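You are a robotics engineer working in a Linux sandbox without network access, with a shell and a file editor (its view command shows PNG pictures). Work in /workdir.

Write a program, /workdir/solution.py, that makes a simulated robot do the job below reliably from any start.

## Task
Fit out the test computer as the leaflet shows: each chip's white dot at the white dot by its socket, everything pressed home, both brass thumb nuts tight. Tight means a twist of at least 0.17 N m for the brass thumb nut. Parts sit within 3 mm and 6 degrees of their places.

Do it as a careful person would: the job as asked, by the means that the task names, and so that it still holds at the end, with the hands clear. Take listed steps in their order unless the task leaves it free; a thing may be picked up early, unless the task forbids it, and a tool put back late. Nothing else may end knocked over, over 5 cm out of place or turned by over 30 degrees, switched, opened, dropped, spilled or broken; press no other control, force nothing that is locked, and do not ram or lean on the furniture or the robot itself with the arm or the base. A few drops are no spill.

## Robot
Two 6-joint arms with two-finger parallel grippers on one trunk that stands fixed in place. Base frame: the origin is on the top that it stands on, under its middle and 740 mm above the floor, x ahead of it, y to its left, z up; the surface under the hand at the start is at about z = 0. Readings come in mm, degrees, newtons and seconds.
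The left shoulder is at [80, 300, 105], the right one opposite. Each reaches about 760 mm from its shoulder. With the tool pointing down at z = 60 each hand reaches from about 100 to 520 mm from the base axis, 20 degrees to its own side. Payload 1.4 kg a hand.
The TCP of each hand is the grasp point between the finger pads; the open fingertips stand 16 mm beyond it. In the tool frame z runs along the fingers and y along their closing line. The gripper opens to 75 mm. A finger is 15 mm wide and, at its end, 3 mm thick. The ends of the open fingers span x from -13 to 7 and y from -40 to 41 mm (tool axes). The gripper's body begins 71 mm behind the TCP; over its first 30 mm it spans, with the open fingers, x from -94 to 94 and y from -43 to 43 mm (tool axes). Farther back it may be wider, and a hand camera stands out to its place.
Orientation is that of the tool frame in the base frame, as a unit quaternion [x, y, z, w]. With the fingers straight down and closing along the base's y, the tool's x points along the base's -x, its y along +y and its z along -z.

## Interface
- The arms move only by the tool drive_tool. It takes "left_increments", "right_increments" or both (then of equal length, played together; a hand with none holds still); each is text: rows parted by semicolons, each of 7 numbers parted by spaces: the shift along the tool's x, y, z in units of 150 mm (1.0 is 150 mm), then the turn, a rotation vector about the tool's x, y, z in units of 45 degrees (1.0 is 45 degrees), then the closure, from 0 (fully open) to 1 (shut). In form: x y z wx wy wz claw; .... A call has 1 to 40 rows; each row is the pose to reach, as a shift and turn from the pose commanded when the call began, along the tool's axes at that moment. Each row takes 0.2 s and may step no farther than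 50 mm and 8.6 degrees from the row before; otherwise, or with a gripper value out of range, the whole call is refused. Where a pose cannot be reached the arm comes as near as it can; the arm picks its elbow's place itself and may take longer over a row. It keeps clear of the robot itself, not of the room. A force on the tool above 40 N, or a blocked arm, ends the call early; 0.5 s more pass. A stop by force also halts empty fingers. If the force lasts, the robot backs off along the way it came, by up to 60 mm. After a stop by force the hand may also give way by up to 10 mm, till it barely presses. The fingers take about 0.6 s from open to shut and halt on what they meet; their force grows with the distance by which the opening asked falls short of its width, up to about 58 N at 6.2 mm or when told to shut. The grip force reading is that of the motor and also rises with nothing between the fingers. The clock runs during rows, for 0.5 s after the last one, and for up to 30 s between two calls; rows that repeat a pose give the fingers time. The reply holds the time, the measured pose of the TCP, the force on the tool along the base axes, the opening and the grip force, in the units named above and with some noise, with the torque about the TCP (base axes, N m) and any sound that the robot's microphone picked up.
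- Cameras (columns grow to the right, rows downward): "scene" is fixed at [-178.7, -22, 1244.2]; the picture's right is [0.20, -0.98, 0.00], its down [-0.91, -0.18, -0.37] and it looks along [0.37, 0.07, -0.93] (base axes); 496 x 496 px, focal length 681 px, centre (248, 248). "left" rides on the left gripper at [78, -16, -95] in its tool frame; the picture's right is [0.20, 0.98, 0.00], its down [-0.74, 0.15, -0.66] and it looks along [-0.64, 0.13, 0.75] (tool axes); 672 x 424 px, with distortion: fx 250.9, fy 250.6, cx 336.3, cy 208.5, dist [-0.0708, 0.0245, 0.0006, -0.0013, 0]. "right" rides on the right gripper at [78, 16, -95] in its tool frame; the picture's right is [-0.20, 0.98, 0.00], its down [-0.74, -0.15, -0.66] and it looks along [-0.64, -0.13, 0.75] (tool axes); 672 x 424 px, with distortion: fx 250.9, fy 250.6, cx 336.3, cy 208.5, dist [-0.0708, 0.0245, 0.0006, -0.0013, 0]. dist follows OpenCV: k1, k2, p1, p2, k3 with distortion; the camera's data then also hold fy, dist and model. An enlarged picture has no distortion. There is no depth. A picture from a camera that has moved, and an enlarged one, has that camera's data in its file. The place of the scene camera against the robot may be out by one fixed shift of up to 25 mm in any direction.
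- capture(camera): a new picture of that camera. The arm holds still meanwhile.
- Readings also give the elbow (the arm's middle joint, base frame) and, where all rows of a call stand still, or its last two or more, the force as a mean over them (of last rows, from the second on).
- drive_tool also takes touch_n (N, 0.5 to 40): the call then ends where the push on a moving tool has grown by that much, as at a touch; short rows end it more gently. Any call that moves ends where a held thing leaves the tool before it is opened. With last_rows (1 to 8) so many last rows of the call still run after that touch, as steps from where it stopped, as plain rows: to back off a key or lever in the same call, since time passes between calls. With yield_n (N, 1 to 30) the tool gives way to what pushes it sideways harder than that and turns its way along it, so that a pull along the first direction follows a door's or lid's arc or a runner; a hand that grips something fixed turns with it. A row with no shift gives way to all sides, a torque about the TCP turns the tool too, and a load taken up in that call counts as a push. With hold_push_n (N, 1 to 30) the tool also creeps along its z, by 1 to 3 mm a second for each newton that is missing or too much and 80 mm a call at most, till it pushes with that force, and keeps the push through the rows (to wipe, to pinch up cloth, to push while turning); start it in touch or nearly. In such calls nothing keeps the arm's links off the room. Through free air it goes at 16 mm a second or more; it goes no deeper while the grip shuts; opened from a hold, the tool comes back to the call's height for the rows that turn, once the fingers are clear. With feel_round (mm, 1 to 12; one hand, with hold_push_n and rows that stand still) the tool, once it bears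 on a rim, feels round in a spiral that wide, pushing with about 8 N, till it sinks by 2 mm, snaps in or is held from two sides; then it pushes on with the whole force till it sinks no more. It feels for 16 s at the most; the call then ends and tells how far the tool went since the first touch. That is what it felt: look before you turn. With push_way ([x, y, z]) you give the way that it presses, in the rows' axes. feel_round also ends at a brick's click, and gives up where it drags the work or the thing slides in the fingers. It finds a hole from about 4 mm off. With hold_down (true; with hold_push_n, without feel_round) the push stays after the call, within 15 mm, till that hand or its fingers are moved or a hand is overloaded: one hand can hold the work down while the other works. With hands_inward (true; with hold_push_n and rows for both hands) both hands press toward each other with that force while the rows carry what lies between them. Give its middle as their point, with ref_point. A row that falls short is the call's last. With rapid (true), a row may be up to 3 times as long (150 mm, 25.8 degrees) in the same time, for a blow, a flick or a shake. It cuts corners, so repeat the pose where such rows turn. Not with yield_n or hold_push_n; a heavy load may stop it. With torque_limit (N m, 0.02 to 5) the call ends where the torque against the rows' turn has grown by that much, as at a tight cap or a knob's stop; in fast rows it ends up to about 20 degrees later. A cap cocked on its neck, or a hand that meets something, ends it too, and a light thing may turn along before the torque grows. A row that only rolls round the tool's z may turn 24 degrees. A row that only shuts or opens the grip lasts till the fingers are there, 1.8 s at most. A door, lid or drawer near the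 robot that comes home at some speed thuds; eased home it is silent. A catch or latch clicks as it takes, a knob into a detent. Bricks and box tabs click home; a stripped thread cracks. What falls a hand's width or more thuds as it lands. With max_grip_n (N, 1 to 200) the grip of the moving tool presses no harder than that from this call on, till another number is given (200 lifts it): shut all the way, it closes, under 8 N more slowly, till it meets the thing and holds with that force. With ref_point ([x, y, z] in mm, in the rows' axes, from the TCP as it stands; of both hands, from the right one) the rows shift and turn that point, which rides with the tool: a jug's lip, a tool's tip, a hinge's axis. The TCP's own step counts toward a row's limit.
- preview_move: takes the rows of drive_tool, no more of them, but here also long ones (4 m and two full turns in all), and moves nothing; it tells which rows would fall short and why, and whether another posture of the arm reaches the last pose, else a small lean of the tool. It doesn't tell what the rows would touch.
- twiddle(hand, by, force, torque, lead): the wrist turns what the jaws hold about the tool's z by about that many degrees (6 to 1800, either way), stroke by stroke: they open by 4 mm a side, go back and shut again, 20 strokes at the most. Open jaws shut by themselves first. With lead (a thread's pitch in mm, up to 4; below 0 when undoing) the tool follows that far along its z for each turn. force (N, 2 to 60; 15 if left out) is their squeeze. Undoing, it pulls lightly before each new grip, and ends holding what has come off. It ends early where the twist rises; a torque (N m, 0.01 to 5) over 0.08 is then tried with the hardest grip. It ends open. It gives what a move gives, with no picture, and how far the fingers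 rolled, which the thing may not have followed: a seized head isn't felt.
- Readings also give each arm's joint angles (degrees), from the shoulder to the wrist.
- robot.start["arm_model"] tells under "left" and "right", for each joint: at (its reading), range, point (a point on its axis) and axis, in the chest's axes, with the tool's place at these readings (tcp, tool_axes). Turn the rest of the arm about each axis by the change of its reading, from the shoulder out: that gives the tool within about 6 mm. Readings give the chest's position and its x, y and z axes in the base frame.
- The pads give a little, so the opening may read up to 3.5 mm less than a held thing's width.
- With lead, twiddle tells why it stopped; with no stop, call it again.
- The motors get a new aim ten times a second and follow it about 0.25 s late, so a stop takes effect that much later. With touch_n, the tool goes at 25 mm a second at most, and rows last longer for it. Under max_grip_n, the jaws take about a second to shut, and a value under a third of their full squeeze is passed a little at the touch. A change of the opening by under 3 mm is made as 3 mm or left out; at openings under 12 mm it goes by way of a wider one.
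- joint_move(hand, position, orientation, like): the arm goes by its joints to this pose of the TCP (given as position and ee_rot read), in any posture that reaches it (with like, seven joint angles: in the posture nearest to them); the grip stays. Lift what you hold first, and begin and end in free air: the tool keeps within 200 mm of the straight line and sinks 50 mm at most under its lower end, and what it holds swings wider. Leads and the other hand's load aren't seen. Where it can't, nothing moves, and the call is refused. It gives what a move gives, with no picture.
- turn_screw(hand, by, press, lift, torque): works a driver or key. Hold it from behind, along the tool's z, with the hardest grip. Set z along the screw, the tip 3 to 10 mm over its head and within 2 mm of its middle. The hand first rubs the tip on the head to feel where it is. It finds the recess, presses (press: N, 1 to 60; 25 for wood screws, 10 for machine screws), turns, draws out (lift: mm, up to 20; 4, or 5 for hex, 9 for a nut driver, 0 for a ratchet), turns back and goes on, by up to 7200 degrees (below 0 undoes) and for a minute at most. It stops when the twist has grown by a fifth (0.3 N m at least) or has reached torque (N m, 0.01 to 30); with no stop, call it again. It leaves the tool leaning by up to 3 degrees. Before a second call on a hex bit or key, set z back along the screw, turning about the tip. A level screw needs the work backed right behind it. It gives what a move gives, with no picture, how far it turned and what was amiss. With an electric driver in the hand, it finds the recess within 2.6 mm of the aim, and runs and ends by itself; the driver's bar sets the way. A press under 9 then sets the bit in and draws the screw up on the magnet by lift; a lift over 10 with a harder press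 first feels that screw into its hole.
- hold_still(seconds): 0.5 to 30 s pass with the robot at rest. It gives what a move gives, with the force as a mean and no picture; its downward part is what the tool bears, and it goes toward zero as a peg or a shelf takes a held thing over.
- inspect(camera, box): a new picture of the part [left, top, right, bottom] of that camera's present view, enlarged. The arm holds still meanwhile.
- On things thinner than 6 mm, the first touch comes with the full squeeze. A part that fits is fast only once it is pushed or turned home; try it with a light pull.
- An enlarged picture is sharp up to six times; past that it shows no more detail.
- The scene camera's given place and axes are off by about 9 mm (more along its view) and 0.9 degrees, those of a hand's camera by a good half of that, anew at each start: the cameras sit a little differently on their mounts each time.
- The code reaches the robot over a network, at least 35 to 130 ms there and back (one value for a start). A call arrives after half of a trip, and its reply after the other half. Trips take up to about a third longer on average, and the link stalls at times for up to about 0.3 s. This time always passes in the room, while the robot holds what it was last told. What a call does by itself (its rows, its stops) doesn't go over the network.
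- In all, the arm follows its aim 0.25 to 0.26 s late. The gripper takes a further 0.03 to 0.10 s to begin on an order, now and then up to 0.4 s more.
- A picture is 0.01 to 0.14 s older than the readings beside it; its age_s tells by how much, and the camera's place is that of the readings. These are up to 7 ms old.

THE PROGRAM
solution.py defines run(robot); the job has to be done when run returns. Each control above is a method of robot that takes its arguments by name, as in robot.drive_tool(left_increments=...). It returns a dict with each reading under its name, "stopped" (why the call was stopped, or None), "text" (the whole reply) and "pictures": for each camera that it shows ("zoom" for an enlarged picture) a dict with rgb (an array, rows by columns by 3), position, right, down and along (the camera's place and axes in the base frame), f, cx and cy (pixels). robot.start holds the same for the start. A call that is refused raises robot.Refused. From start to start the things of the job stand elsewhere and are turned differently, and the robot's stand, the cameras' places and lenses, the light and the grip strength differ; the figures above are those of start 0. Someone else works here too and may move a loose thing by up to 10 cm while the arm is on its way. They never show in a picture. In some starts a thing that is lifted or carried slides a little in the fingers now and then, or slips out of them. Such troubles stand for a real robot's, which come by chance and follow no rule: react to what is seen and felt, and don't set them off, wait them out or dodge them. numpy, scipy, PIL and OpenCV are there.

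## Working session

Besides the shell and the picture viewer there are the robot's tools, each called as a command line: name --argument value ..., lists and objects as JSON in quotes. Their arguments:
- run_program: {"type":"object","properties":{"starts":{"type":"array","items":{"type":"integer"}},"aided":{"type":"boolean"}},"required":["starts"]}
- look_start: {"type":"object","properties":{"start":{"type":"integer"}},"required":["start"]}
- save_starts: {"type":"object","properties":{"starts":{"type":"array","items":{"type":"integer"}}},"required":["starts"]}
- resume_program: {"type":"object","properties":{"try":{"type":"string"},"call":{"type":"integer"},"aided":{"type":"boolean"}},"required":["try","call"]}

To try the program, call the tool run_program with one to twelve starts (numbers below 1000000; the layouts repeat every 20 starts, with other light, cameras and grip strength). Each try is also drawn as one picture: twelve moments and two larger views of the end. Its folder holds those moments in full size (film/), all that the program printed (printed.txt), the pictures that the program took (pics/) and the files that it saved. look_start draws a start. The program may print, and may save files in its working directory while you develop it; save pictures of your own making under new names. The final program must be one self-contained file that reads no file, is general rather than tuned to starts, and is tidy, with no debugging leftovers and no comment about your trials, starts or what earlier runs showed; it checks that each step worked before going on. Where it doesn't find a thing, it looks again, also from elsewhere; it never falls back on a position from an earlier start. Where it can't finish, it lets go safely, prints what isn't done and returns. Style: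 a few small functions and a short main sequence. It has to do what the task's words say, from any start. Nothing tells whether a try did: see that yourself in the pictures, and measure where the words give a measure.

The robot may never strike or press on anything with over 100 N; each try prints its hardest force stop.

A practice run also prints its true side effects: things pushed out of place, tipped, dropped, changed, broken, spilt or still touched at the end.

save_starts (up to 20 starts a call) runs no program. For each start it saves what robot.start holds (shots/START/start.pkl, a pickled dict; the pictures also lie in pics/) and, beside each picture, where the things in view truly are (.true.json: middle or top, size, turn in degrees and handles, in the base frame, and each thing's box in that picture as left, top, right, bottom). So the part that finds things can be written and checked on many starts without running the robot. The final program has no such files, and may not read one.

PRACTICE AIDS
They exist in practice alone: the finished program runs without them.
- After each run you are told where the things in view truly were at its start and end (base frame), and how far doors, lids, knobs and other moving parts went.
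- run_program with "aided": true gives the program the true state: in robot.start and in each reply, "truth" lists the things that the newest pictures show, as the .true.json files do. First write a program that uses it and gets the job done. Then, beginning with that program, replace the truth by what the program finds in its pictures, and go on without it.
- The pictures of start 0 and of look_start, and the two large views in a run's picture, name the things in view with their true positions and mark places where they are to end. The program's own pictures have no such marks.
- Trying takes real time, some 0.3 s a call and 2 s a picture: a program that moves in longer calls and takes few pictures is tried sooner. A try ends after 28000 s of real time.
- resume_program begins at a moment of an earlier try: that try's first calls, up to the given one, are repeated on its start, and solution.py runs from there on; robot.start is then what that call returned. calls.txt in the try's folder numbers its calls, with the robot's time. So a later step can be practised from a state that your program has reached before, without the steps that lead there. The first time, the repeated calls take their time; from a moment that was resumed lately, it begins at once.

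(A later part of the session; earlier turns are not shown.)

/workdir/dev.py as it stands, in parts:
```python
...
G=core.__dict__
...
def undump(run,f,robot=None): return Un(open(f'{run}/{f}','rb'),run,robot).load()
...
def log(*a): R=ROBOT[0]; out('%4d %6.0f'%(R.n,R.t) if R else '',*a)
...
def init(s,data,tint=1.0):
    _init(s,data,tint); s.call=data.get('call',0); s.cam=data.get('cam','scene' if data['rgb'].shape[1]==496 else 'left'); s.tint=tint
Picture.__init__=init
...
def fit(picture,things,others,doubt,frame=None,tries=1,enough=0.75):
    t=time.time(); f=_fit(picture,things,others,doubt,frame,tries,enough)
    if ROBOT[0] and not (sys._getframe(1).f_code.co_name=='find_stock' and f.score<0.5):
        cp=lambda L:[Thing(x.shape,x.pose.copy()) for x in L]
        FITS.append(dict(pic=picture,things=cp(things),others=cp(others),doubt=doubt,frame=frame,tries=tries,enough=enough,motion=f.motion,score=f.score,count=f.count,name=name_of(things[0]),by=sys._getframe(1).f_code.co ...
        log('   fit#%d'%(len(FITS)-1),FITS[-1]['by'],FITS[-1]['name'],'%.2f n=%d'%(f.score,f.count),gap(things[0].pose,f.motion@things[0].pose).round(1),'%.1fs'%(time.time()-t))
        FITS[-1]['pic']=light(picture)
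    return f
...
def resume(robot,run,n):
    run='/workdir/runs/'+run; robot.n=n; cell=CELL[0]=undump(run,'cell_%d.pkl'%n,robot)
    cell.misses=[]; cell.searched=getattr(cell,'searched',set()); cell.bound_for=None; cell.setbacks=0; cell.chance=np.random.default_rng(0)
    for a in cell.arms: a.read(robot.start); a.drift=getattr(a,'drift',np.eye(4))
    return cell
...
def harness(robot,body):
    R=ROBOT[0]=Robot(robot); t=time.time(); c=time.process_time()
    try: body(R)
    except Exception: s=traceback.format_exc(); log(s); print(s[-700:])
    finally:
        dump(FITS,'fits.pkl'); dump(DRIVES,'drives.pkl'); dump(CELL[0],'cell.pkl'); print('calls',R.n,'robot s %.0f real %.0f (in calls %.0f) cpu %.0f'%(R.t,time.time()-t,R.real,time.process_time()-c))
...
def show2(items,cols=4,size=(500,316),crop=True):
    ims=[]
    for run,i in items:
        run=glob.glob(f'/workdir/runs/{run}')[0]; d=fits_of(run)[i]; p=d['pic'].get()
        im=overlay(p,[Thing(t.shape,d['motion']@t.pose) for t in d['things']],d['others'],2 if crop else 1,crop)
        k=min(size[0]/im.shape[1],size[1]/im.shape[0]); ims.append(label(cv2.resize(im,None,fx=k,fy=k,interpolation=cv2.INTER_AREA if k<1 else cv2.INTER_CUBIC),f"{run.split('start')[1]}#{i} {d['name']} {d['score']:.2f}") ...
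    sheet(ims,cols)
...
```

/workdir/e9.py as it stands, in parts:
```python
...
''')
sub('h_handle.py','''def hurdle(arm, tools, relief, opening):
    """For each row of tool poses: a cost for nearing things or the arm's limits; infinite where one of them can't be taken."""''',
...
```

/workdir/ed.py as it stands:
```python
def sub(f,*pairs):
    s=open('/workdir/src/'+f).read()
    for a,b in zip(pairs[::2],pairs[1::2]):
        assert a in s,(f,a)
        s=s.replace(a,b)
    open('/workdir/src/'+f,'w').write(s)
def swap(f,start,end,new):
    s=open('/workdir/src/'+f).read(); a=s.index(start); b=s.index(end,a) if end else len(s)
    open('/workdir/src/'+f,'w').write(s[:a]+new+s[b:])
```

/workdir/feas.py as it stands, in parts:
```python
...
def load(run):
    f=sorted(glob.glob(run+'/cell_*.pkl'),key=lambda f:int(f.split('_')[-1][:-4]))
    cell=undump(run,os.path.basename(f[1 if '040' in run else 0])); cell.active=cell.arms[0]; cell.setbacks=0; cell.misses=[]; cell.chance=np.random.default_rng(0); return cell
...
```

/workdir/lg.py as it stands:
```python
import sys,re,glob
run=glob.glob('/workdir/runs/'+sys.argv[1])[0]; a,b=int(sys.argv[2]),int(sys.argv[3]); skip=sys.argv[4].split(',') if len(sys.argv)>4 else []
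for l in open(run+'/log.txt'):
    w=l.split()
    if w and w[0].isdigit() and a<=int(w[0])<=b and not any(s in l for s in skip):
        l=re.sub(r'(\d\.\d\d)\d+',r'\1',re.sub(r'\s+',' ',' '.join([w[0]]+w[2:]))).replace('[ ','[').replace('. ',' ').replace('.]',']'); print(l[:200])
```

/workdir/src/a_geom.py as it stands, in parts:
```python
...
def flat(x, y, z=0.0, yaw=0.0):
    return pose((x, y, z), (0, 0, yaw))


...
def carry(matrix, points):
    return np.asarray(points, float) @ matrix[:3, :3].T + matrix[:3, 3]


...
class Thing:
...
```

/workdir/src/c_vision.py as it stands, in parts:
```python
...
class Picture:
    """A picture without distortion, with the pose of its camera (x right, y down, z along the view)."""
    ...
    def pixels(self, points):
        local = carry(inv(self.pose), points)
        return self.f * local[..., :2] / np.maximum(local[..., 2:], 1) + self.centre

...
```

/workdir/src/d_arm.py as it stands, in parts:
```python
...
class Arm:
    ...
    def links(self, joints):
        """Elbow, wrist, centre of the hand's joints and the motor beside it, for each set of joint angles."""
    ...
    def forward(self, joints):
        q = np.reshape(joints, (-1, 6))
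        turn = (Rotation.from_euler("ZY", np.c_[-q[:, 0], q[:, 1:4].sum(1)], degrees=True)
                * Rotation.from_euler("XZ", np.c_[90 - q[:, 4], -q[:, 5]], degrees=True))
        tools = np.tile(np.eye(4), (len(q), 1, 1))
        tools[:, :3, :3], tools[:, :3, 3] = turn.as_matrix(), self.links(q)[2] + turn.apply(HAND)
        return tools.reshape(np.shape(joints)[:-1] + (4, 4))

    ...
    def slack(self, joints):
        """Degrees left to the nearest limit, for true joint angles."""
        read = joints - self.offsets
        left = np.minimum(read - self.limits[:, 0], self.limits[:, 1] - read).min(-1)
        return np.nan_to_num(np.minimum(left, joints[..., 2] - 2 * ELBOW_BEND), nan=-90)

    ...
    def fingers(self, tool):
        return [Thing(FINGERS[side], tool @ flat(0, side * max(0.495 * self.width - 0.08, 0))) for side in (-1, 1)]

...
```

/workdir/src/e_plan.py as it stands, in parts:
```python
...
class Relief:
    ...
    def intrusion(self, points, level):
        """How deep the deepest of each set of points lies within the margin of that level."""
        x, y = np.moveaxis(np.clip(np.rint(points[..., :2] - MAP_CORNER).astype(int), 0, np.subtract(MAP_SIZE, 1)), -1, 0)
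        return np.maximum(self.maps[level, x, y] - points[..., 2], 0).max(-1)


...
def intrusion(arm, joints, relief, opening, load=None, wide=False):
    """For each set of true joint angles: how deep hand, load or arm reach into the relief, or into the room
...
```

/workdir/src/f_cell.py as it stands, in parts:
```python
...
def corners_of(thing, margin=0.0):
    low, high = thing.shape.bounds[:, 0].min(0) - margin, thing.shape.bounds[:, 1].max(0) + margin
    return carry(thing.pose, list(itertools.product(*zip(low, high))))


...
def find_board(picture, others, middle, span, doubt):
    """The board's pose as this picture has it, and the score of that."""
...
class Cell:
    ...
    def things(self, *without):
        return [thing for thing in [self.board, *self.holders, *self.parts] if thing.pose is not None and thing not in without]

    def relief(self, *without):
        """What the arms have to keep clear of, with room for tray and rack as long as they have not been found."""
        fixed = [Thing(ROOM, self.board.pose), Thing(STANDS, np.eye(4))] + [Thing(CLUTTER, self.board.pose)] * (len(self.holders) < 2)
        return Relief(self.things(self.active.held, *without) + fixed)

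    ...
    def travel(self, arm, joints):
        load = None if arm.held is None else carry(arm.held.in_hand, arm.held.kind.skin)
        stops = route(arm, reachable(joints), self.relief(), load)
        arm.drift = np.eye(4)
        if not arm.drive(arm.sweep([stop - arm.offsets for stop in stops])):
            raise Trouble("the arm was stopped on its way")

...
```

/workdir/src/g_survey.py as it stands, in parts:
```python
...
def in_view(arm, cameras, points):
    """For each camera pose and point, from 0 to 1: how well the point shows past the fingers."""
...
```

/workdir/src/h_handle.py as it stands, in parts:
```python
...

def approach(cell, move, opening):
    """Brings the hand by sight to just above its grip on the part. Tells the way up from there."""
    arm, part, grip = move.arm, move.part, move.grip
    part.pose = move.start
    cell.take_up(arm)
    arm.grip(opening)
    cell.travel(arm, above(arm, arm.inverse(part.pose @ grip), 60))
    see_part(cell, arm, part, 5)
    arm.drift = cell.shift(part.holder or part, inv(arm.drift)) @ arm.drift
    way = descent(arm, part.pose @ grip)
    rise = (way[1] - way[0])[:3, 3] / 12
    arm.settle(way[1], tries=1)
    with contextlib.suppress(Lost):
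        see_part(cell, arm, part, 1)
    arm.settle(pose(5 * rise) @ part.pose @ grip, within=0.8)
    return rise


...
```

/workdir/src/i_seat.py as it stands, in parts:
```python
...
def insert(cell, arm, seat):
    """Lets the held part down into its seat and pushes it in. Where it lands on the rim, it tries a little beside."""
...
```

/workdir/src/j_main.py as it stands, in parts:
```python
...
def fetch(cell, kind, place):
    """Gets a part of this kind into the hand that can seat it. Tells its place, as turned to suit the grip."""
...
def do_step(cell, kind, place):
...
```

```bash
cd /workdir && python summ.py '056_start0' | cut -c1-420; python summ.py '056_start9' | cut -c1-420 | tail -14
```

```text
== 056_start0
94 #0 proce L t-30.. s1.2(0.78) s0.3(0.88)
123 #1 video L t-0.... s1.8(0.87) s0.7(0.98) s0.6(0.97)
168 #2 ROM L t-0... s1.4(0.94) s0.3(0.99)
204 #3 ROM L t-10 SLID.. s1.2(0.95) s0.2(0.98)
233 #4 clock R t-10... s0.4(0.90) s0.3(0.96)
269 #5 fuse L t-38 stood-23 SLID. SLID... p20=-0.7 s-0.6(0.62)
316 #6 fuse L(DRAG) t0 look look R(relay) t-38 L t-38 SLID <stopped in row 4 (left hand): @372> stood-1... p20=-10.4 s0.0(0.00) s0.0(0.00) s0.0(0.00) s0.0(0.00) !!@398 Lost('the fuse is not where it was') look look L t-10 stood-11.. p20=-0.5 s0.0(0.88)
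449 #7 heat L t-0.. s0.3(0.81) s0.3(0.93)
478 #8 memor R t-0 !!@489 Lost('the memory module is not where it was') look R t-0 !!@505 Lost('the memory module is not where it was') look R t-20 !!@522 Lost('the memory module is not where it was') look R t-10... p22=0.7 p29=0.6 s0.7(0.56)
558 #9 memor R t-0... p22=-0.1 s0.4(0.51)
586 #10 memor R t-0 SLID... p22=-0.4 s-0.1(0.58)
616 #11 memor R t-0 SLID.... p22=-0.7 s0.3(0.62)
645 #12 red R t-30 SLID..... p26=4.0 <stopped in row 40 (right hand)@682> p33=3.8....... !!@720 Trouble("the red card can't be lined up"). SLID... p26=3.9 p33=3.5....... !!@778 Trouble("the red card can't be lined up").... p26=11.7 <stopped in row 40 (right hand)@801> p33=11.5.... p26=3.1 p33=3.3....... !!@857 Trouble("the red card can't be lined up")... p26=10.4 <stopped in row 40 (right hand)@874> p33=10.9... p26=1
1073 #13 yello R t-30... p26=2.7 <stopped in row 3 (right hand):@1103> p33=2.7..... SLID.. p26=2.5 p33=2.3 s0.4(0.75)
1148 #14 blue R t-20.... p26=1.8 p33=1.5 s0.6(0.40)
1185 #15 clamp L t-10.... p3=0.8 s-0.0(0.63)
1221 #16 thumb L t-30... p-4=6.3 stroke-120.0..37.5 s-0.4(0.89) s-0.4(0.84) s-0.5(0.85) s-0.4(0.86) s-0.5(0.91) s-0.5(0.86) s-0.5(0.83) s-0.4(0.81) s-0.7(0.84) s-0.4(0.78) s-0.1(0.86) s0.1(0.84) T-0.04 T-0.02 T0.04 T0.03 T0.01 T0.02 T0.04 T0.01 T-0.02 T-0.01 s-0.4(0.89) T-0.06 T0.01 T-0.01 T-0.05 T0.01 T0.02 T0.08 T0.04 T-0.01 T-0.02 s-1.3(0.84) T0.00 T0.05 T-0.01 T0.10 T0.39 s-1.0(0.89) T0.20 T0.39
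1371 #17 thumb R t-30... p-4=10.5.. p-4=8.6.. SLID.. p-4=17.4... p-4=15.8.. p-4=13.5.. p-4=7.4 stroke-127.5..15.0 s-0.1(0.82) s-0.5(0.88) s-0.3(0.83) s-0.3(0.84) s-0.5(0.80) s-0.4(0.82) s-0.3(0.84) s-0.5(0.86) s-0.2(0.89) s-0.5(0.89) s-0.3(0.83) s-0.5(0.83) s-0.3(0.82) s-0.4(0.73) T0.01 T-0.03 T0.04 T0.05 T0.00 T0.04 T0.02 T0.07 T-0.02 s-0.4(0.85) T-0.01 T0.01 T0.05 T-0.05 T0.00 T0.03 T0.02 T0.11 T0.25 s-0.4(0.88) T0
== 056_start9
101 #0 proce L t-30... s1.3(0.79) s0.3(0.86)
132 #1 video L t-0... s1.7(0.90) s0.3(0.98)
164 #2 ROM L t-0... s1.1(0.91) s0.1(0.99)
197 #3 ROM L t-10.. s1.2(0.94) s0.0(1.00)
225 #4 clock L t-0. SLID.. s0.8(0.86) s-0.1(0.94)
256 #5 fuse L(DRAG) t15 look look L t24 stood-21... SLID p20=-0.2 s0.5(0.76)
316 #6 fuse L(relay) t-20 L t-38 SLID stood-4.. p20=-0.3 s0.3(0.90)
369 #7 heat L t-30... s-0.1(0.61) s-0.1(0.57)
401 #8 memor R t-0... p22=0.0 s0.1(0.81)
429 #9 memor R t-0..... p22=0.0 s0.1(0.77)
461 #10 memor R t-0.. SLID.. p22=-1.1 s-0.0(0.75)
492 #11 memor R t15 SLID.... p22=-0.8 s-0.6(0.63)
524 #12 red R t-30.... p26=0.3 s1.1(0.75) !!@558 Trouble('the red card is not home') R t-30....... p26=-0.6 s1.3(0.80) !!@609 Trouble('the red card is not home') R t-30...... p26=5.8 p33=5.7... p26=6.4 <stopped in row 6 (right hand):@672> p33=5.9...... p26=5.8 <stopped in row 1 (right hand):@706> p33=6.0.... p26=5.8 <stopped in row 6 (right hand):@723> p33=6.1.... p26=6.5 <stopped in row 1 (right hand):@747> p33=5.9.
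```

```bash
cd /workdir && cp -r src old/src_ctx7 && cat > t51.py <<'E'
from feas import *
cell=undump('runs/056_start0','cell_645.pkl')
print(cell.arms[0].limits.tolist())
d=json.load(open('start0/pics/000_scene.json')); eye=np.array(d['position'])
for arm,s in zip(cell.arms,(1,-1)):
  for J in ([0,0,105,83,90+60*s,0],[0,0,105,83,90-60*s,0],[0,-5,110,83,90-65*s,0],[10*s,-5,110,83,90-65*s,0]):
    J=np.array(J,float);T=arm.forward(J); r=eye-T[:3,3]; print(arm.side,J,T[:3,3].round(0),'z',T[:3,2],'face angle',np.degrees(np.arccos(abs(T[:3,1]@r)/norm(r))).round(0),'los in tool',(r/norm(r))@T[:3,:3],'ground',(eye-r*eye[2]/r[2]).round(0),intrusion(arm,J[None],cell.relief(),3,wide=True),arm.slack(J))
E
python t51.py; cat feas.py | head -30
```

```text
[[-148.0, 173.0], [-88.0, 118.0], [2.0, 175.0], [-88.0, 88.0], [2.0, 178.0], [-118.0, 118.0]]
left [  0.   0. 105.  83. 150.   0.] [267. 444. 214.] z [-0.07  0.87 -0.5 ] face angle 61.0 los in tool [ 0.48  0.49 -0.73] ground [359. 541.   0.] [3542.71] 4.3935856412795005
left [  0.   0. 105.  83.  30.   0.] [267. 156. 214.] z [-0.07 -0.87 -0.5 ] face angle 36.0 los in tool [ 0.51 -0.81 -0.29] ground [359. 193.   0.] [0.] 4.3935856412795005
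left [  0.  -5. 110.  83.  25.   0.] [246. 149. 226.] z [-0.06 -0.91 -0.42] face angle 33.0 los in tool [ 0.5  -0.84 -0.22] ground [340. 187.   0.] [0.] 4.3935856412795005
left [ 10.  -5. 110.  83.  25.   0.] [217. 120. 226.] z [-0.22 -0.88 -0.42] face angle 30.0 los in tool [ 0.46 -0.87 -0.2 ] ground [304. 151.   0.] [0.] 4.3935856412795005
right [  0.   0. 105.  83.  30.   0.] [ 267. -444.  214.] z [-0.07 -0.87 -0.5 ] face angle 59.0 los in tool [ 0.49 -0.52 -0.7 ] ground [ 359. -532.    0.] [0.] 5.80987193390493
right [  0.   0. 105.  83. 150.   0.] [ 267. -156.  214.] z [-0.07  0.87 -0.5 ] face angle 37.0 los in tool [ 0.52  0.79 -0.32] ground [ 359. -184.    0.] [0.] 5.80987193390493
right [  0.  -5. 110.  83. 155.   0.] [ 246. -149.  226.] z [-0.06  0.91 -0.42] face angle 35.0 los in tool [ 0.51  0.82 -0.26] ground [ 340. -178.    0.] [0.] 5.80987193390493
right [-10.  -5. 110.  83. 155.   0.] [ 217. -120.  226.] z [-0.22  0.88 -0.42] face angle 31.0 los in tool [ 0.47  0.85 -0.23] ground [ 304. -141.    0.] [0.] 5.80987193390493
from dev import *
import sys
G['log']=lambda *a:None
def tilt(g): return turn_of(flat(0,0,0,90-heading(g[:,1]))@g@pose(turn=(0,180,0)))[1]
def load(run):
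    f=sorted(glob.glob(run+'/cell_*.pkl'),key=lambda f:int(f.split('_')[-1][:-4]))
    cell=undump(run,os.path.basename(f[1 if '040' in run else 0])); cell.active=cell.arms[0]; cell.setbacks=0; cell.misses=[]; cell.chance=np.random.default_rng(0); return cell
if __name__=='__main__':
 for run in sorted(sum([glob.glob(f'runs/{a}') for a in sys.argv[1:]],[])):
    cell=load(run); o=[]; t=time.time()
    for i,(kind,place) in enumerate(SEATS[:int(os.environ.get('N',18))]):
        seat=cell.board.pose@place; s=kind.name[:3]+':'
        if i<int(os.environ.get('M',0)):
            p=next(p for p in cell.parts if fitted_as(p) is kind and p.holder is not cell.board); p.kind=kind; p.pose=seat; p.holder=cell.board; continue
        try:
            if kind is FUSE and i==5 and needs_regrip(cell,place):
                move=choose(cell,kind,cell.board.pose@FUSE_PLACES[1]); s+=f'lodge{move.direct}{move.cost:.0f}>'; move.part.kind=FUSE; move.part.pose=move.goal
            for k in range(3):
                move=choose(cell,kind,seat); direct=move.direct; s+='DRAG%s'%(move.goal-move.start)[:2,3].round(0) if not move.width else ''; J=move.arm.inverse(np.array([move.start@move.grip,move.goal@move.hold])); room=elbow_room(move.arm,J,move.width+10)
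                s+=f"{move.arm.side[0]}{move.cost:.0f}/{tilt(move.grip):.0f}{'*' if abs(move.grip[1,1])<.99 else ''}"+(f"/{tilt(move.hold):.0f}" if kind is FUSE and direct else '')+(f"(r{room[0]:.0f},{room[1]:.0f})" if room.min()<12 else '')
                if direct: break
                s+='>'; move.part.pose=move.goal if move.width else flat(*move.goal[:2,3],0,heading(move.goal[:,0])); move.part.holder=None
            p=move.part; p.kind=kind; p.pose=move.goal; p.holder=cell.board
        except (Trouble,ValueError) as e: s+='FAIL'
        o.append(s)
    print(run[5:],' '.join(o),'%.0fs'%(time.time()-t),flush=True)
```

View /workdir/start0/pics/000_scene.png

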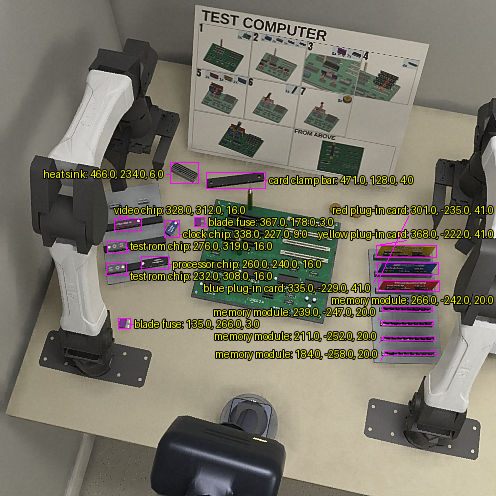

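```bash
cd /workdir && cat > e1.py <<'E'
from ed import *
sub('h_handle.py','''def approach(cell, move, opening):''','''def edge_on(part):
    """Whether the hand's camera sees no more than the edge of the held part."""
    return part.kind in (MEMORY, *CARDS) or part.kind is FUSE and abs(part.in_hand[1, 0]) > 0.7


def show_held(cell, arm):
    """Holds the part up to the scene camera, face on, to see how it sits between the fingers."""
    part, scene = arm.held, cell.scene
    cell.travel(arm, np.array([0, -5, 110, 83, 90 - 65 * np.sign(arm.foot.imag), 0]))
    part.pose, fingers = arm.tool @ part.in_hand, arm.fingers(arm.tool)
    others, pads = [Thing(PALM_SHAPE, arm.tool)] + cell.things(part), arm.tool @ flat(0, 0, 12)
    points = np.r_[corners_of(part), carry(arm.tool, [(-55, 0, -45), (10, 0, -45)])]
    for doubt in (14, 2):
        frame = scene.frame(np.r_[points - 3 * doubt, points + 3 * doubt])
        picture = Picture(cell.robot.inspect(camera="scene", box=frame)["pictures"]["zoom"])
        picture.pose = scene.pose
        found = fit(picture, [part] + fingers, others, (doubt, doubt, doubt, 1, 1, 1), pads, 16, 0.6)
        if found.score < 0.3:
            return
        scene.pose = picture.pose = inv(found.motion) @ scene.pose
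    held = fit(picture, [part], fingers + others, (3, 0.1, 3, 0.1, 5, 0.1), pads, 10, 0.9)
    hand = fit(picture, fingers, [Thing(part.shape, held.motion @ part.pose)] + others, (2, 0.1, 2, 0.1, 2, 0.1), pads, 10, 0.9)
    log("SHOWN", held.score, hand.score, gap(inv(pads) @ part.pose, inv(hand.motion @ pads) @ held.motion @ part.pose))
    if min(held.score, hand.score) > 0.4:
        part.in_hand = inv(hand.motion @ arm.tool) @ held.motion @ part.pose


def approach(cell, move, opening):''')
E
python e1.py; cat > solution.py <<'E'
import sys; sys.path.insert(0,'/workdir')
from dev import *
def body(robot):
    cell=resume(robot,'056_start9',492)
    for kind,place in SEATS[11:13]:
        fetch(cell,kind,place); arm=cell.active
        show_held(cell,arm); show_held(cell,arm)
        cell.bound_for=place@flat(0,0)
        do_step(cell,kind,place)
def run(robot): harness(robot,body)
E
sed -i "s/s.cam=data.get('cam','scene' if data\['rgb'\].shape\[1\]==496 else 'left')/&/" dev.py; grep -n "def pic_file" -A12 dev.py | head -5; ls runs/056_start9/pics | head -8; cat runs/056_start9/pics/$(ls runs/056_start9/pics | grep json | sed -n 12p)
```

```text
34:def pic_file(run,cam,given,call):
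35-    if not call:
36-        f=f'{run}/pics/000_{cam}.png'
37-        return f if os.path.exists(f) else sorted(glob.glob(f"/workdir/runs/*_start{run.split('_start')[1]}/pics/000_{cam}.png"))[0]
38-    L=[(f,d) for f,d in pic_index(run) if f.endswith(cam+'.png') and abs(np.array(d['position'])-given[:3,3]).max()<.01 and abs(np.array(d['along'])-given[:3,2]).max()<2e-4]
000_left.json
000_left.png
000_right.json
000_right.png
000_scene.json
000_scene.png
005_zoom.json
005_zoom.png
{"position": [186.2, 222.6, 120.9], "right": [0.9137, 0.343, 0.2178], "down": [-0.0325, -0.4726, 0.8807], "along": [0.405, -0.8117, -0.4208], "f": 292.1, "cx": 259.5, "cy": 255.9, "age_s": 0.032}
```

resume_program --try "runs/056_start9" --call 492 --aided true

```text
start 9: the program ran to its end; ended at 1351 s after 227 calls; force stops 0; side effects: none; picture: runs/057_start9/film.png
truly, at the start (base frame, mm): card clamp bar middle [466.0, 159.0, 4.0], turned 174.0 degrees; processor chip middle [240.0, 222.0, 16.0], turned -90.0 degrees; video chip middle [330.0, 263.0, 16.0], turned 90.0 degrees; test rom chip middle [240.0, 296.0, 16.0], turned 90.0 degrees; test rom chip middle [285.0, 289.0, 16.0], turned -90.0 degrees; clock chip middle [285.0, 221.0, 18.0], turned -90.0 degrees; heat sink middle [340.0, 380.0, 6.0], turned 10.0 degrees; blade fuse middle [363.0, 181.0, 3.0], turned -69.0 degrees; memory module middle [208.0, -200.0, 20.0], turned -102.0 degrees; memory module middle [235.0, -206.0, 20.0], turned -102.0 degrees; memory module middle [262.0, -211.0, 20.0], turned -102.0 degrees; blue plug-in card middle [331.0, -225.0, 41.0], turned -102.0 degrees; yellow plug-in card middle [364.0, -232.0, 41.0], turned -102.0 degrees; red plug-in card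 middle [297.0, -219.0, 41.0], turned -102.0 degrees; brass thumb nut middle [456.0, -41.0, 7.0], turned 53.0 degrees; brass thumb nut middle [453.0, -93.0, 7.0], turned -10.0 degrees
truly, at the end (base frame, mm): card clamp bar middle [466.0, 159.0, 4.0], turned 174.0 degrees; processor chip middle [266.0, 121.0, 20.0], turned -87.0 degrees; video chip middle [270.0, 49.0, 20.0], turned -87.0 degrees; clock chip middle [226.0, 123.0, 23.0], turned -86.0 degrees; heat sink middle [272.0, 45.0, 30.0], turned -88.0 degrees; blade fuse middle [231.0, 57.0, 26.0], turned 93.0 degrees; blade fuse middle [234.0, 15.0, 26.0], turned -87.0 degrees; memory module middle [325.0, -32.0, 29.0], turned -87.0 degrees; memory module middle [349.0, -31.0, 29.0], turned -87.0 degrees; memory module middle [373.0, -29.0, 29.0], turned -87.0 degrees; memory module middle [397.0, -28.0, 29.0], turned -87.0 degrees; blue plug-in card middle [331.0, -225.0, 41.0], turned -102.0 degrees; yellow plug-in card middle [364.0, -232.0, 41.0], turned -102.0 degrees; red plug-in card middle [376.0, 94.0, 52.0], turned -87.0 degrees; brass thumb nut middle [456.0, -41.0, 7.0], turned 53.0 degrees; test computer board middle [309.0, 35.0, 51.0], turned -87.0 degrees
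calls 719 robot s 1351 real 281 (in calls 231) cpu 50
```

```bash
cd /workdir && python summ.py '057_*' | cut -c1-400; grep -n "show_held\|SHOWN\|pushed\|seen at" runs/057_start9/log.txt | cut -c1-170 | head -50
```

```text
== 057_start9

11: 504    955    fit#6 show_held memory module 0.16 n=104 [-4.9  6.3  3.3 -0.4  0.1  0. ] 1.0s
12: 506    957    fit#7 show_held memory module 0.18 n=97 [-5.6  4.   3.2 -0.6 -0.1  0.2] 0.8s
40: 521    986 pushed 22 0.872864736910863 [0.05 0.6  0.28 0.79 0.44 0.  ] [1.8 1.9 2.3]
46: 524    995 pushed 29 0.4755692959165111 [ 0.1   0.62 -0.08  0.74  0.5   0.01] [-0.3 -0.1  1.2]
49: 527   1000 seen at seat 0.658418994861093 -0.10783393055869508 [ 0.05  0.55 -0.32  0.31  0.7  -0.07]
60: 540   1023    fit#31 show_held red card 0.15 n=123 [ 0.1  3.7 -0.9 -1.8 -1.1  0.5] 0.9s
62: 542   1025    fit#32 show_held red card 0.15 n=132 [-1.   3.5 -0.7 -1.7 -1.4  0.5] 0.9s
109: 568   1078 pushed 26 -0.13683185593730324 [-0.08 -1.11 -0.22  0.1   0.17  0.1 ] [1.7 1.1 2.4]
112: 571   1083 seen at seat 0.7505245001150395 1.2347321461536902 [0.02 0.19 0.34 1.03 0.01 0.07]
211: 639   1204 pushed 26 -0.8662523725583394 [ 0.29  0.8  -1.21  0.41  0.32  0.12] [1.2 2.2 1.3]
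214: 642   1209 seen at seat 0.7930118830605957 1.3266676841720813 [ 0.04  0.17  0.38  1.08 -0.09  0.07]
271: 684   1288 pushed 26 1.7670922642478393 [-0.17 -0.21  1.49 -0.31  0.12 -0.19] [0.1 0.7 2.1]
277: 687   1298 pushed 33 1.3971801422130508 [-0.31 -0.38  1.03 -0.42  0.15 -0.32] [-0.8  1.8  2.3]
280: 690   1303 seen at seat 0.7674033722446932 1.4327126731169646 [-0.24 -0.24  1.1  -0.37  0.25 -0.15]
309: 716   1346 pushed 26 -1.0687685562748495 [ 0.29 -0.99 -1.33 -0.28  0.29  0.06] [-1.6  0.3  0.8]
312: 719   1351 seen at seat 0.7513351827425079 0.5129832535277873 [-0.12 -0.12  0.   -0.58  0.07 -0.1 ]
```

```bash
cd /workdir && python -c "
from dev import *
show2([('057_start9',6),('057_start9',31)],2,(700,700),False)"
```

```text
(no output)
```

View /workdir/v/a.png

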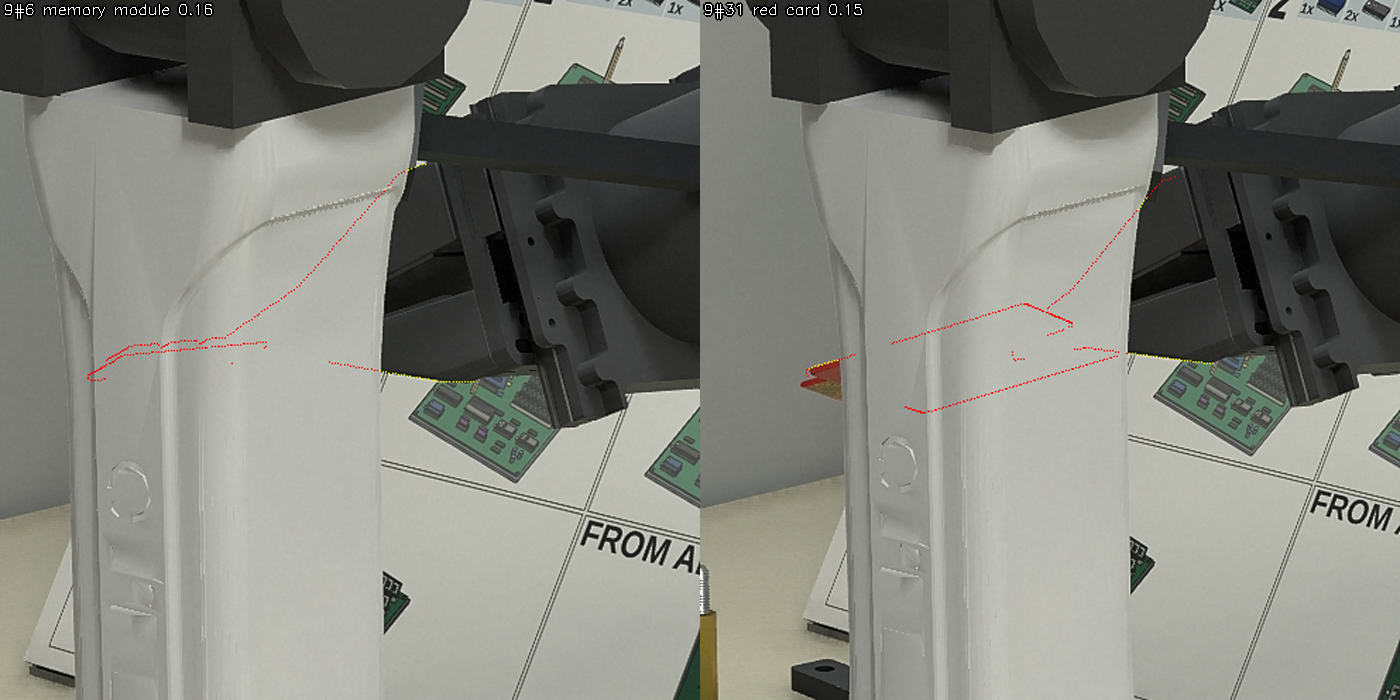

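```bash
cd /workdir && python lg.py 057_start9 492 506 | cut -c1-220; python -c "
from dev import *
for d in undump('runs/057_start9','drives.pkl')[:12]: print(d['n'],d['side'],d['joints'],d['ok'])"
```

```text
492 MOVE memory module right True grip 4.69 [169.31 -204.71 7.51 1.36 -1.73 -104.68] [158.7 151.45] tilt 14.99 [-1.63 -1.25 27.75]
495 fit#0 sight RACK 0.98 n=242 [-1.7 0.4 -0.9 -0.2 0.6 0.3] 0.1s
495 fit#1 see_part memory module 0.65 n=37 [0.2 0.6 -0 -0.1 -0.3 -0 ] 0.1s
497 fit#2 sight RACK 0.98 n=271 [-0.1 -0.8 -0.1 -0 0.5 -0.2] 0.0s
497 fit#3 see_part memory module 0.62 n=134 [-0.1 -0.3 -0 -0 -0.1 -0 ] 0.2s
500 fit#4 sight RACK 0.99 n=265 [-0.3 -0.1 0.2 0.1 0.1 -0 ] 0.0s
500 fit#5 see_part memory module 0.72 n=137 [-0 -0.1 -0 -0 -0.1 -0 ] 0.2s
501 gripped [-0.28 -0 0.99 0 0.16 -0 ] 2.8
502 held [14 10 -1] tilt 2 est 1 w 2.8 F [0.4 -0.3 -0.8]
503 held [9 13 0] tilt 63 est 64 w 2.8 F [-0.1 0.5 -2 ]
504 fit#6 show_held memory module 0.16 n=104 [-4.9 6.3 3.3 -0.4 0.1 0 ] 1.0s
506 fit#7 show_held memory module 0.18 n=97 [-5.6 4 3.2 -0.6 -0.1 0.2] 0.8s
493 right [-48.26  32.14  76.06  67.63  90.53  40.83] True
494 right [-59.77  -5.47 119.75  73.99  83.51  16.38] True
496 right [-60.04  -2.82 129.12  62.27  83.39  16.66] True
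498 right [-59.73  -2.23 130.18  60.95  83.6   17.13] True
499 right [-59.46  -2.16 131.08  59.75  83.5   17.17] True
501 right [-59.74  -1.98 131.16  59.53  83.54  16.8 ] True
502 right [-59.65  -3.32 127.28  65.11  83.55  16.87] True
503 right [ -4.34  -5.41 109.31  79.04 154.57  -1.52] True
505 right [ -4.32  -5.42 109.27  79.05 154.56  -1.4 ] True
507 right [-54.77  40.44  66.38  79.88  81.46  32.85] True
509 right [-54.85  41.37  67.46  79.45  81.64  33.16] True
510 right [-54.74  41.15  67.47  79.42  81.58  33.2 ] True
```

```bash
cd /workdir && python -c "
import json,glob
for f in sorted(glob.glob('shots/*/pics/000_scene.json'),key=lambda f:int(f.split('/')[1])):
    d=json.load(open(f)); print(f.split('/')[1],d['position'],d['along'],d['f'],d['cx'],d['cy'])
"
```

```text
0 [-178.7, -22.0, 1244.2] [0.366, 0.0742, -0.9277] 681.4 248.0 248.0
1 [-69.0, 241.9, 1072.7] [0.3249, -0.0341, -0.9451] 451.3 248.0 248.0
2 [75.8, -188.2, 989.5] [0.1746, 0.357, -0.9176] 575.6 248.0 248.0
3 [-236.3, 200.4, 1347.8] [0.3974, -0.0005, -0.9177] 565.2 248.0 248.0
4 [-41.9, -83.6, 1012.2] [0.255, 0.171, -0.9517] 521.4 248.0 248.0
5 [-64.8, 22.7, 998.4] [0.3832, 0.0512, -0.9222] 527.1 248.0 248.0
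6 [94.8, 18.8, 1022.3] [0.1203, 0.0067, -0.9927] 558.8 248.0 248.0
7 [-92.1, -123.1, 954.2] [0.3387, 0.2253, -0.9135] 535.0 248.0 248.0
8 [82.1, -73.1, 1038.9] [0.1965, 0.2862, -0.9378] 460.0 248.0 248.0
9 [-698.3, -1111.4, 544.6] [0.6263, 0.7381, -0.2511] 681.4 248.0 248.0
10 [-143.6, 455.1, 1406.2] [0.2511, -0.1323, -0.9589] 677.4 248.0 248.0
11 [-91.5, 320.2, 985.8] [0.2839, -0.1743, -0.9429] 536.0 248.0 248.0
12 [130.2, -27.0, 980.1] [0.0923, 0.0899, -0.9917] 464.7 248.0 248.0
13 [39.9, -59.8, 967.7] [0.2192, 0.1038, -0.9701] 492.1 248.0 248.0
14 [-120.5, 413.7, 1358.2] [0.2547, -0.1324, -0.9579] 681.4 248.0 248.0
15 [21.3, 274.1, 1099.6] [0.1574, 0.0119, -0.9875] 351.1 248.0 248.0
16 [-44.3, -54.7, 922.1] [0.3308, 0.1052, -0.9378] 495.6 248.0 248.0
17 [66.0, 304.2, 1017.6] [0.1796, -0.1376, -0.9741] 476.1 248.0 248.0
18 [42.7, 216.7, 1108.2] [0.2376, 0.0274, -0.971] 383.9 248.0 248.0
19 [-263.5, 284.7, 1414.9] [0.2999, -0.0404, -0.9531] 605.3 248.0 248.0
```

```bash
cd /workdir && cat > t51.py <<'E'
from feas import *
cell=undump('runs/056_start0','cell_645.pkl'); L,R=cell.arms
def pts(arm,J,op):
    T=arm.forward(J); e,w,c,m=arm.links(J)
    return np.r_[carry(T,np.r_[BODY_SKIN[::5],*[TIP_SKIN[s][::9]+(0,s*op/2,0) for s in(-1,1)]]),np.linspace(e,w,8),[c,m]]
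for H in ([-42,15,75,80,90,0],[-42,15,70,80,90,0],[-42,10,80,75,90,0]):
  H=np.array(H,float); T=R.forward(H); print('holder',H,T[:3,3],T[:3,2],intrusion(R,H[None],cell.relief(),3,wide=True))
  for W in ([0,-20,85,70,90,0],[30,-20,85,70,90,0],[30,-20,85,83,90,0],[45,-20,85,83,90,0],[35,-10,85,83,90,0]):
    W=np.array(W,float); C=L.forward(W)@L.mount; L.lens.pose=C; P=carry(T,[(50,0,66),(-50,0,66),(50,0,-2),(-50,0,-2),(-55,0,-45)]); r=C[:3,3]-T[:3,3]
    print('   ',W,'cam',C[:3,3].round(0),'dist %.0f'%norm(r),'los in tool',(r/norm(r))@T[:3,:3],'px',L.lens.pixels(P).round(0).tolist(),'gap %.0f'%norm(pts(L,W,75)[:,None]-pts(R,H,3),axis=2).min(),in_view(L,C[None],P)[0]>0)
print(L.lens.pixels(carry(L.forward(W),[(0,37,16),(0,-37,16),(0,0,16)])))
E
python t51.py
```

```text
holder [-42.  15.  75.  80.  90.   0.] [306.52 -78.03 175.84] [ 0.13  0.12 -0.98] [0.]Traceback (most recent call last):
  File "/workdir/t51.py", line 10, in <module>
    print('   ',W,'cam',C[:3,3].round(0),'dist %.0f'%norm(r),'los in tool',(r/norm(r))@T[:3,:3],'px',L.lens.pixels(P).round(0).tolist(),'gap %.0f'%norm(pts(L,W,75)[:,None]-pts(R,H,3),axis=2).min(),in_view(L,C[None],P)[0]>0)
                                                                                                     ^^^^^^^^^^^^^
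AttributeError: 'LazyPic' object has no attribute 'pixels'
```

save_starts --starts '[20,21,22,23,24,25,26,27,28,29,30,31,32,33,34,35,36,37,38,39]'

```text
shots/20: start.pkl, pics/000_scene.true.json, pics/000_right.true.json, pics/000_left.true.json
shots/21: start.pkl, pics/000_scene.true.json, pics/000_right.true.json, pics/000_left.true.json
shots/22: start.pkl, pics/000_scene.true.json, pics/000_right.true.json, pics/000_left.true.json
shots/23: start.pkl, pics/000_scene.true.json, pics/000_right.true.json, pics/000_left.true.json
shots/24: start.pkl, pics/000_scene.true.json, pics/000_right.true.json, pics/000_left.true.json
shots/25: start.pkl, pics/000_scene.true.json, pics/000_right.true.json, pics/000_left.true.json
shots/26: start.pkl, pics/000_scene.true.json, pics/000_right.true.json, pics/000_left.true.json
shots/27: start.pkl, pics/000_scene.true.json, pics/000_right.true.json, pics/000_left.true.json
shots/28: start.pkl, pics/000_scene.true.json, pics/000_right.true.json, pics/000_left.true.json
shots/29: start.pkl, pics/000_scene.true.json, pics/000_right.true.json, pics/000_left.true.json
shots/30: start.pkl, pics/000_scene.true.json, pics/000_right.true.json, pics/000_left.true.json
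shots/31: start.pkl, pics/000_scene.true.json, pics/000_right.true.json, pics/000_left.true.json
shots/32: start.pkl, pics/000_scene.true.json, pics/000_right.true.json, pics/000_left.true.json
shots/33: start.pkl, pics/000_scene.true.json, pics/000_right.true.json, pics/000_left.true.json
shots/34: start.pkl, pics/000_scene.true.json, pics/000_right.true.json, pics/000_left.true.json
shots/35: start.pkl, pics/000_scene.true.json, pics/000_right.true.json, pics/000_left.true.json
shots/36: start.pkl, pics/000_scene.true.json, pics/000_right.true.json, pics/000_left.true.json
shots/37: start.pkl, pics/000_scene.true.json, pics/000_right.true.json, pics/000_left.true.json
shots/38: start.pkl, pics/000_scene.true.json, pics/000_right.true.json, pics/000_left.true.json
shots/39: start.pkl, pics/000_scene.true.json, pics/000_right.true.json, pics/000_left.true.json
```

```bash
cd /workdir && sed -i 's/L,R=cell.arms/L,R=cell.arms; L.lens=L.lens.get()/' t51.py && python t51.py; cat > t52.py <<'E'
from dev import *
G['log']=lambda *a:None
for s in range(20,40):
    st=pickle.load(open(f'shots/{s}/start.pkl','rb')); d=st['pictures']['scene']; t=time.time()
    sc,P=find_board(Picture(d),[],(300,100),450,(10,10,.3,.1,.1,4))
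    T=[t for t in json.load(open(f'shots/{s}/pics/000_scene.true.json')) if 'board' in t['name']] if 0 else None
    d0=json.load(open(f'shots/{s-20}/pics/000_scene.json')); sc0,P0=find_board(Picture(pickle.load(open(f'shots/{s-20}/start.pkl','rb'))['pictures']['scene']),[],(300,100),450,(10,10,.3,.1,.1,4))
    print(s,d['position'],d['f'],'score %.2f (%.2f)'%(sc,sc0),gap(P0,P)[[0,1,5]].round(0),flush=True)
E
python t52.py
```

```text
holder [-42.  15.  75.  80.  90.   0.] [306.52 -78.03 175.84] [ 0.13  0.12 -0.98] [0.]
    [  0. -20.  85.  70.  90.   0.] cam [207. 287. 320.] dist 405 los in tool [-0.48  0.83 -0.28] px [[-2178.0, -1635.0], [-339.0, -301.0], [-4214.0, -2219.0], [-481.0, -218.0], [-550.0, -132.0]] gap 252 [False False False False False]
    [ 30. -20.  85.  70.  90.   0.] cam [181. 215. 320.] dist 350 los in tool [-0.36  0.86 -0.35] px [[85.0, -47.0], [202.0, 23.0], [50.0, 15.0], [178.0, 77.0], [167.0, 116.0]] gap 132 [False False False False False]
    [ 30. -20.  85.  83.  90.   0.] cam [143. 237. 320.] dist 383 los in tool [-0.3   0.9  -0.33] px [[131.0, 79.0], [215.0, 121.0], [97.0, 122.0], [192.0, 162.0], [180.0, 194.0]] gap 168 [False False False False False]
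    [ 45. -20.  85.  83.  90.   0.] cam [124. 217. 320.] dist 376 los in tool [-0.23  0.91 -0.35] px [[232.0, 121.0], [298.0, 145.0], [212.0, 160.0], [283.0, 184.0], [276.0, 213.0]] gap 166 [False False False False False]
    [ 35. -10.  85.  83.  90.   0.] cam [167. 209. 302.] dist 343 los in tool [-0.32  0.89 -0.32] px [[150.0, 139.0], [232.0, 174.0], [112.0, 182.0], [206.0, 218.0], [191.0, 253.0]] gap 121 [False False False False False]
holder [-42.  15.  70.  80.  90.   0.] [317.76 -67.91 197.76] [ 0.19  0.17 -0.97] [0.]
    [  0. -20.  85.  70.  90.   0.] cam [207. 287. 320.] dist 391 los in tool [-0.46  0.86 -0.2 ] px [[-1355.0, -961.0], [-253.0, -188.0], [-2541.0, -1201.0], [-402.0, -118.0], [-489.0, -44.0]] gap 245 [False False False False False]
    [ 30. -20.  85.  70.  90.   0.] cam [181. 215. 320.] dist 337 los in tool [-0.34  0.9  -0.28] px [[111.0, -15.0], [218.0, 54.0], [70.0, 42.0], [189.0, 106.0], [174.0, 144.0]] gap 129 [False False False False False]
    [ 30. -20.  85.  83.  90.   0.] cam [143. 237. 320.] dist 372 los in tool [-0.28  0.92 -0.27] px [[147.0, 99.0], [225.0, 143.0], [109.0, 140.0], [198.0, 184.0], [183.0, 216.0]] gap 167 [False False False False False]
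    [ 45. -20.  85.  83.  90.   0.] cam [124. 217. 320.] dist 366 los in tool [-0.21  0.93 -0.29] px [[245.0, 135.0], [308.0, 164.0], [222.0, 174.0], [290.0, 203.0], [280.0, 232.0]] gap 159 [False False False False False]
    [ 35. -10.  85.  83.  90.   0.] cam [167. 209. 302.] dist 332 los in tool [-0.29  0.92 -0.25] px [[164.0, 156.0], [242.0, 196.0], [122.0, 200.0], [212.0, 241.0], [194.0, 279.0]] gap 111 [False False False False False]
holder [-42.  10.  80.  75.  90.   0.] [305.62 -78.84 181.61] [ 0.19  0.17 -0.97] [0.]
    [  0. -20.  85.  70.  90.   0.] cam [207. 287. 320.] dist 403 los in tool [-0.5   0.84 -0.22] px [[-1903.0, -1423.0], [-328.0, -268.0], [-4328.0, -2260.0], [-511.0, -206.0], [-621.0, -130.0]] gap 257 [False False False False False]
    [ 30. -20.  85.  70.  90.   0.] cam [181. 215. 320.] dist 348 los in tool [-0.39  0.87 -0.31] px [[92.0, -40.0], [204.0, 34.0], [49.0, 16.0], [173.0, 86.0], [158.0, 124.0]] gap 135 [False False False False False]
    [ 30. -20.  85.  83.  90.   0.] cam [143. 237. 320.] dist 381 los in tool [-0.32  0.9  -0.29] px [[136.0, 83.0], [215.0, 129.0], [96.0, 123.0], [187.0, 169.0], [171.0, 200.0]] gap 170 [False False False False False]
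    [ 45. -20.  85.  83.  90.   0.] cam [124. 217. 320.] dist 374 los in tool [-0.26  0.91 -0.31] px [[236.0, 123.0], [299.0, 152.0], [212.0, 161.0], [280.0, 190.0], [270.0, 219.0]] gap 165 [False False False False False]
    [ 35. -10.  85.  83.  90.   0.] cam [167. 209. 302.] dist 342 los in tool [-0.34  0.9  -0.27] px [[154.0, 142.0], [232.0, 182.0], [110.0, 183.0], [201.0, 225.0], [182.0, 261.0]] gap 120 [False False False False False]
[[397.2  198.41]
 [257.76 176.41]
 [330.12 187.83]]
20 [-51.6  85.9 915.7] 518.9 score 0.86 (0.92) [-3. -2.  1.]
21 [ -28.4  220.6 1087. ] 446.1 score 0.32 (0.36) [20.  3. -0.]
22 [-267.9 -698.7  956.9] 681.4 score 0.84 (0.80) [38. -8. -1.]
23 [ -99.4  217.9 1397.2] 581.0 score 0.45 (0.47) [  1. -31.  -0.]
24 [  76.2 -207.  1015.7] 480.7 score 0.80 (0.83) [-12. -14.   0.]
25 [ -40.6  -34.6 1002.4] 497.3 score 0.78 (0.76) [-15.  27.   2.]
26 [-38.4   0.9 994.1] 551.9 score 0.76 (0.79) [-15.   0.  -0.]
27 [-158.5 -180.4 1295.7] 681.4 score 0.75 (0.92) [56. -2. -2.]
28 [  71.6    4.  1052.6] 419.0 score 0.82 (0.76) [ 2. 10.  2.]
29 [ 108.7 -195.3  927.2] 508.2 score 0.79 (0.49) [ -5. -13.  -0.]
30 [-149.3  372.  1418.7] 681.4 score 0.48 (0.56) [-55. -18.  -1.]
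31 [-101.1  360.6 1344.9] 681.4 score 0.53 (0.66) [26. 28.  1.]
32 [ 89.3  51.3 974.1] 474.0 score 0.78 (0.68) [10. 22.  2.]
33 [ 14.4 -36.6 964.6] 506.4 score 0.87 (0.85) [  3. -22.   0.]
34 [ -92.1  418.7 1365.2] 681.4 score 0.48 (0.49) [ -7. -36.  -1.]
35 [-269.4  330.5 1372.6] 579.5 score 0.56 (0.42) [ -4. -20.  -2.]
36 [-61.8 -15.2 919. ] 522.6 score 0.91 (0.77) [-29. -11.  -0.]
37 [-118.4  356.8 1326. ] 679.5 score 0.55 (0.53) [-22.   9.  -2.]
38 [-166.8  202.5 1410.1] 524.0 score 0.49 (0.42) [23. -8.  0.]
39 [-156.7  203.6 1451.4] 572.7 score 0.49 (0.48) [-36.  33.  -0.]
```

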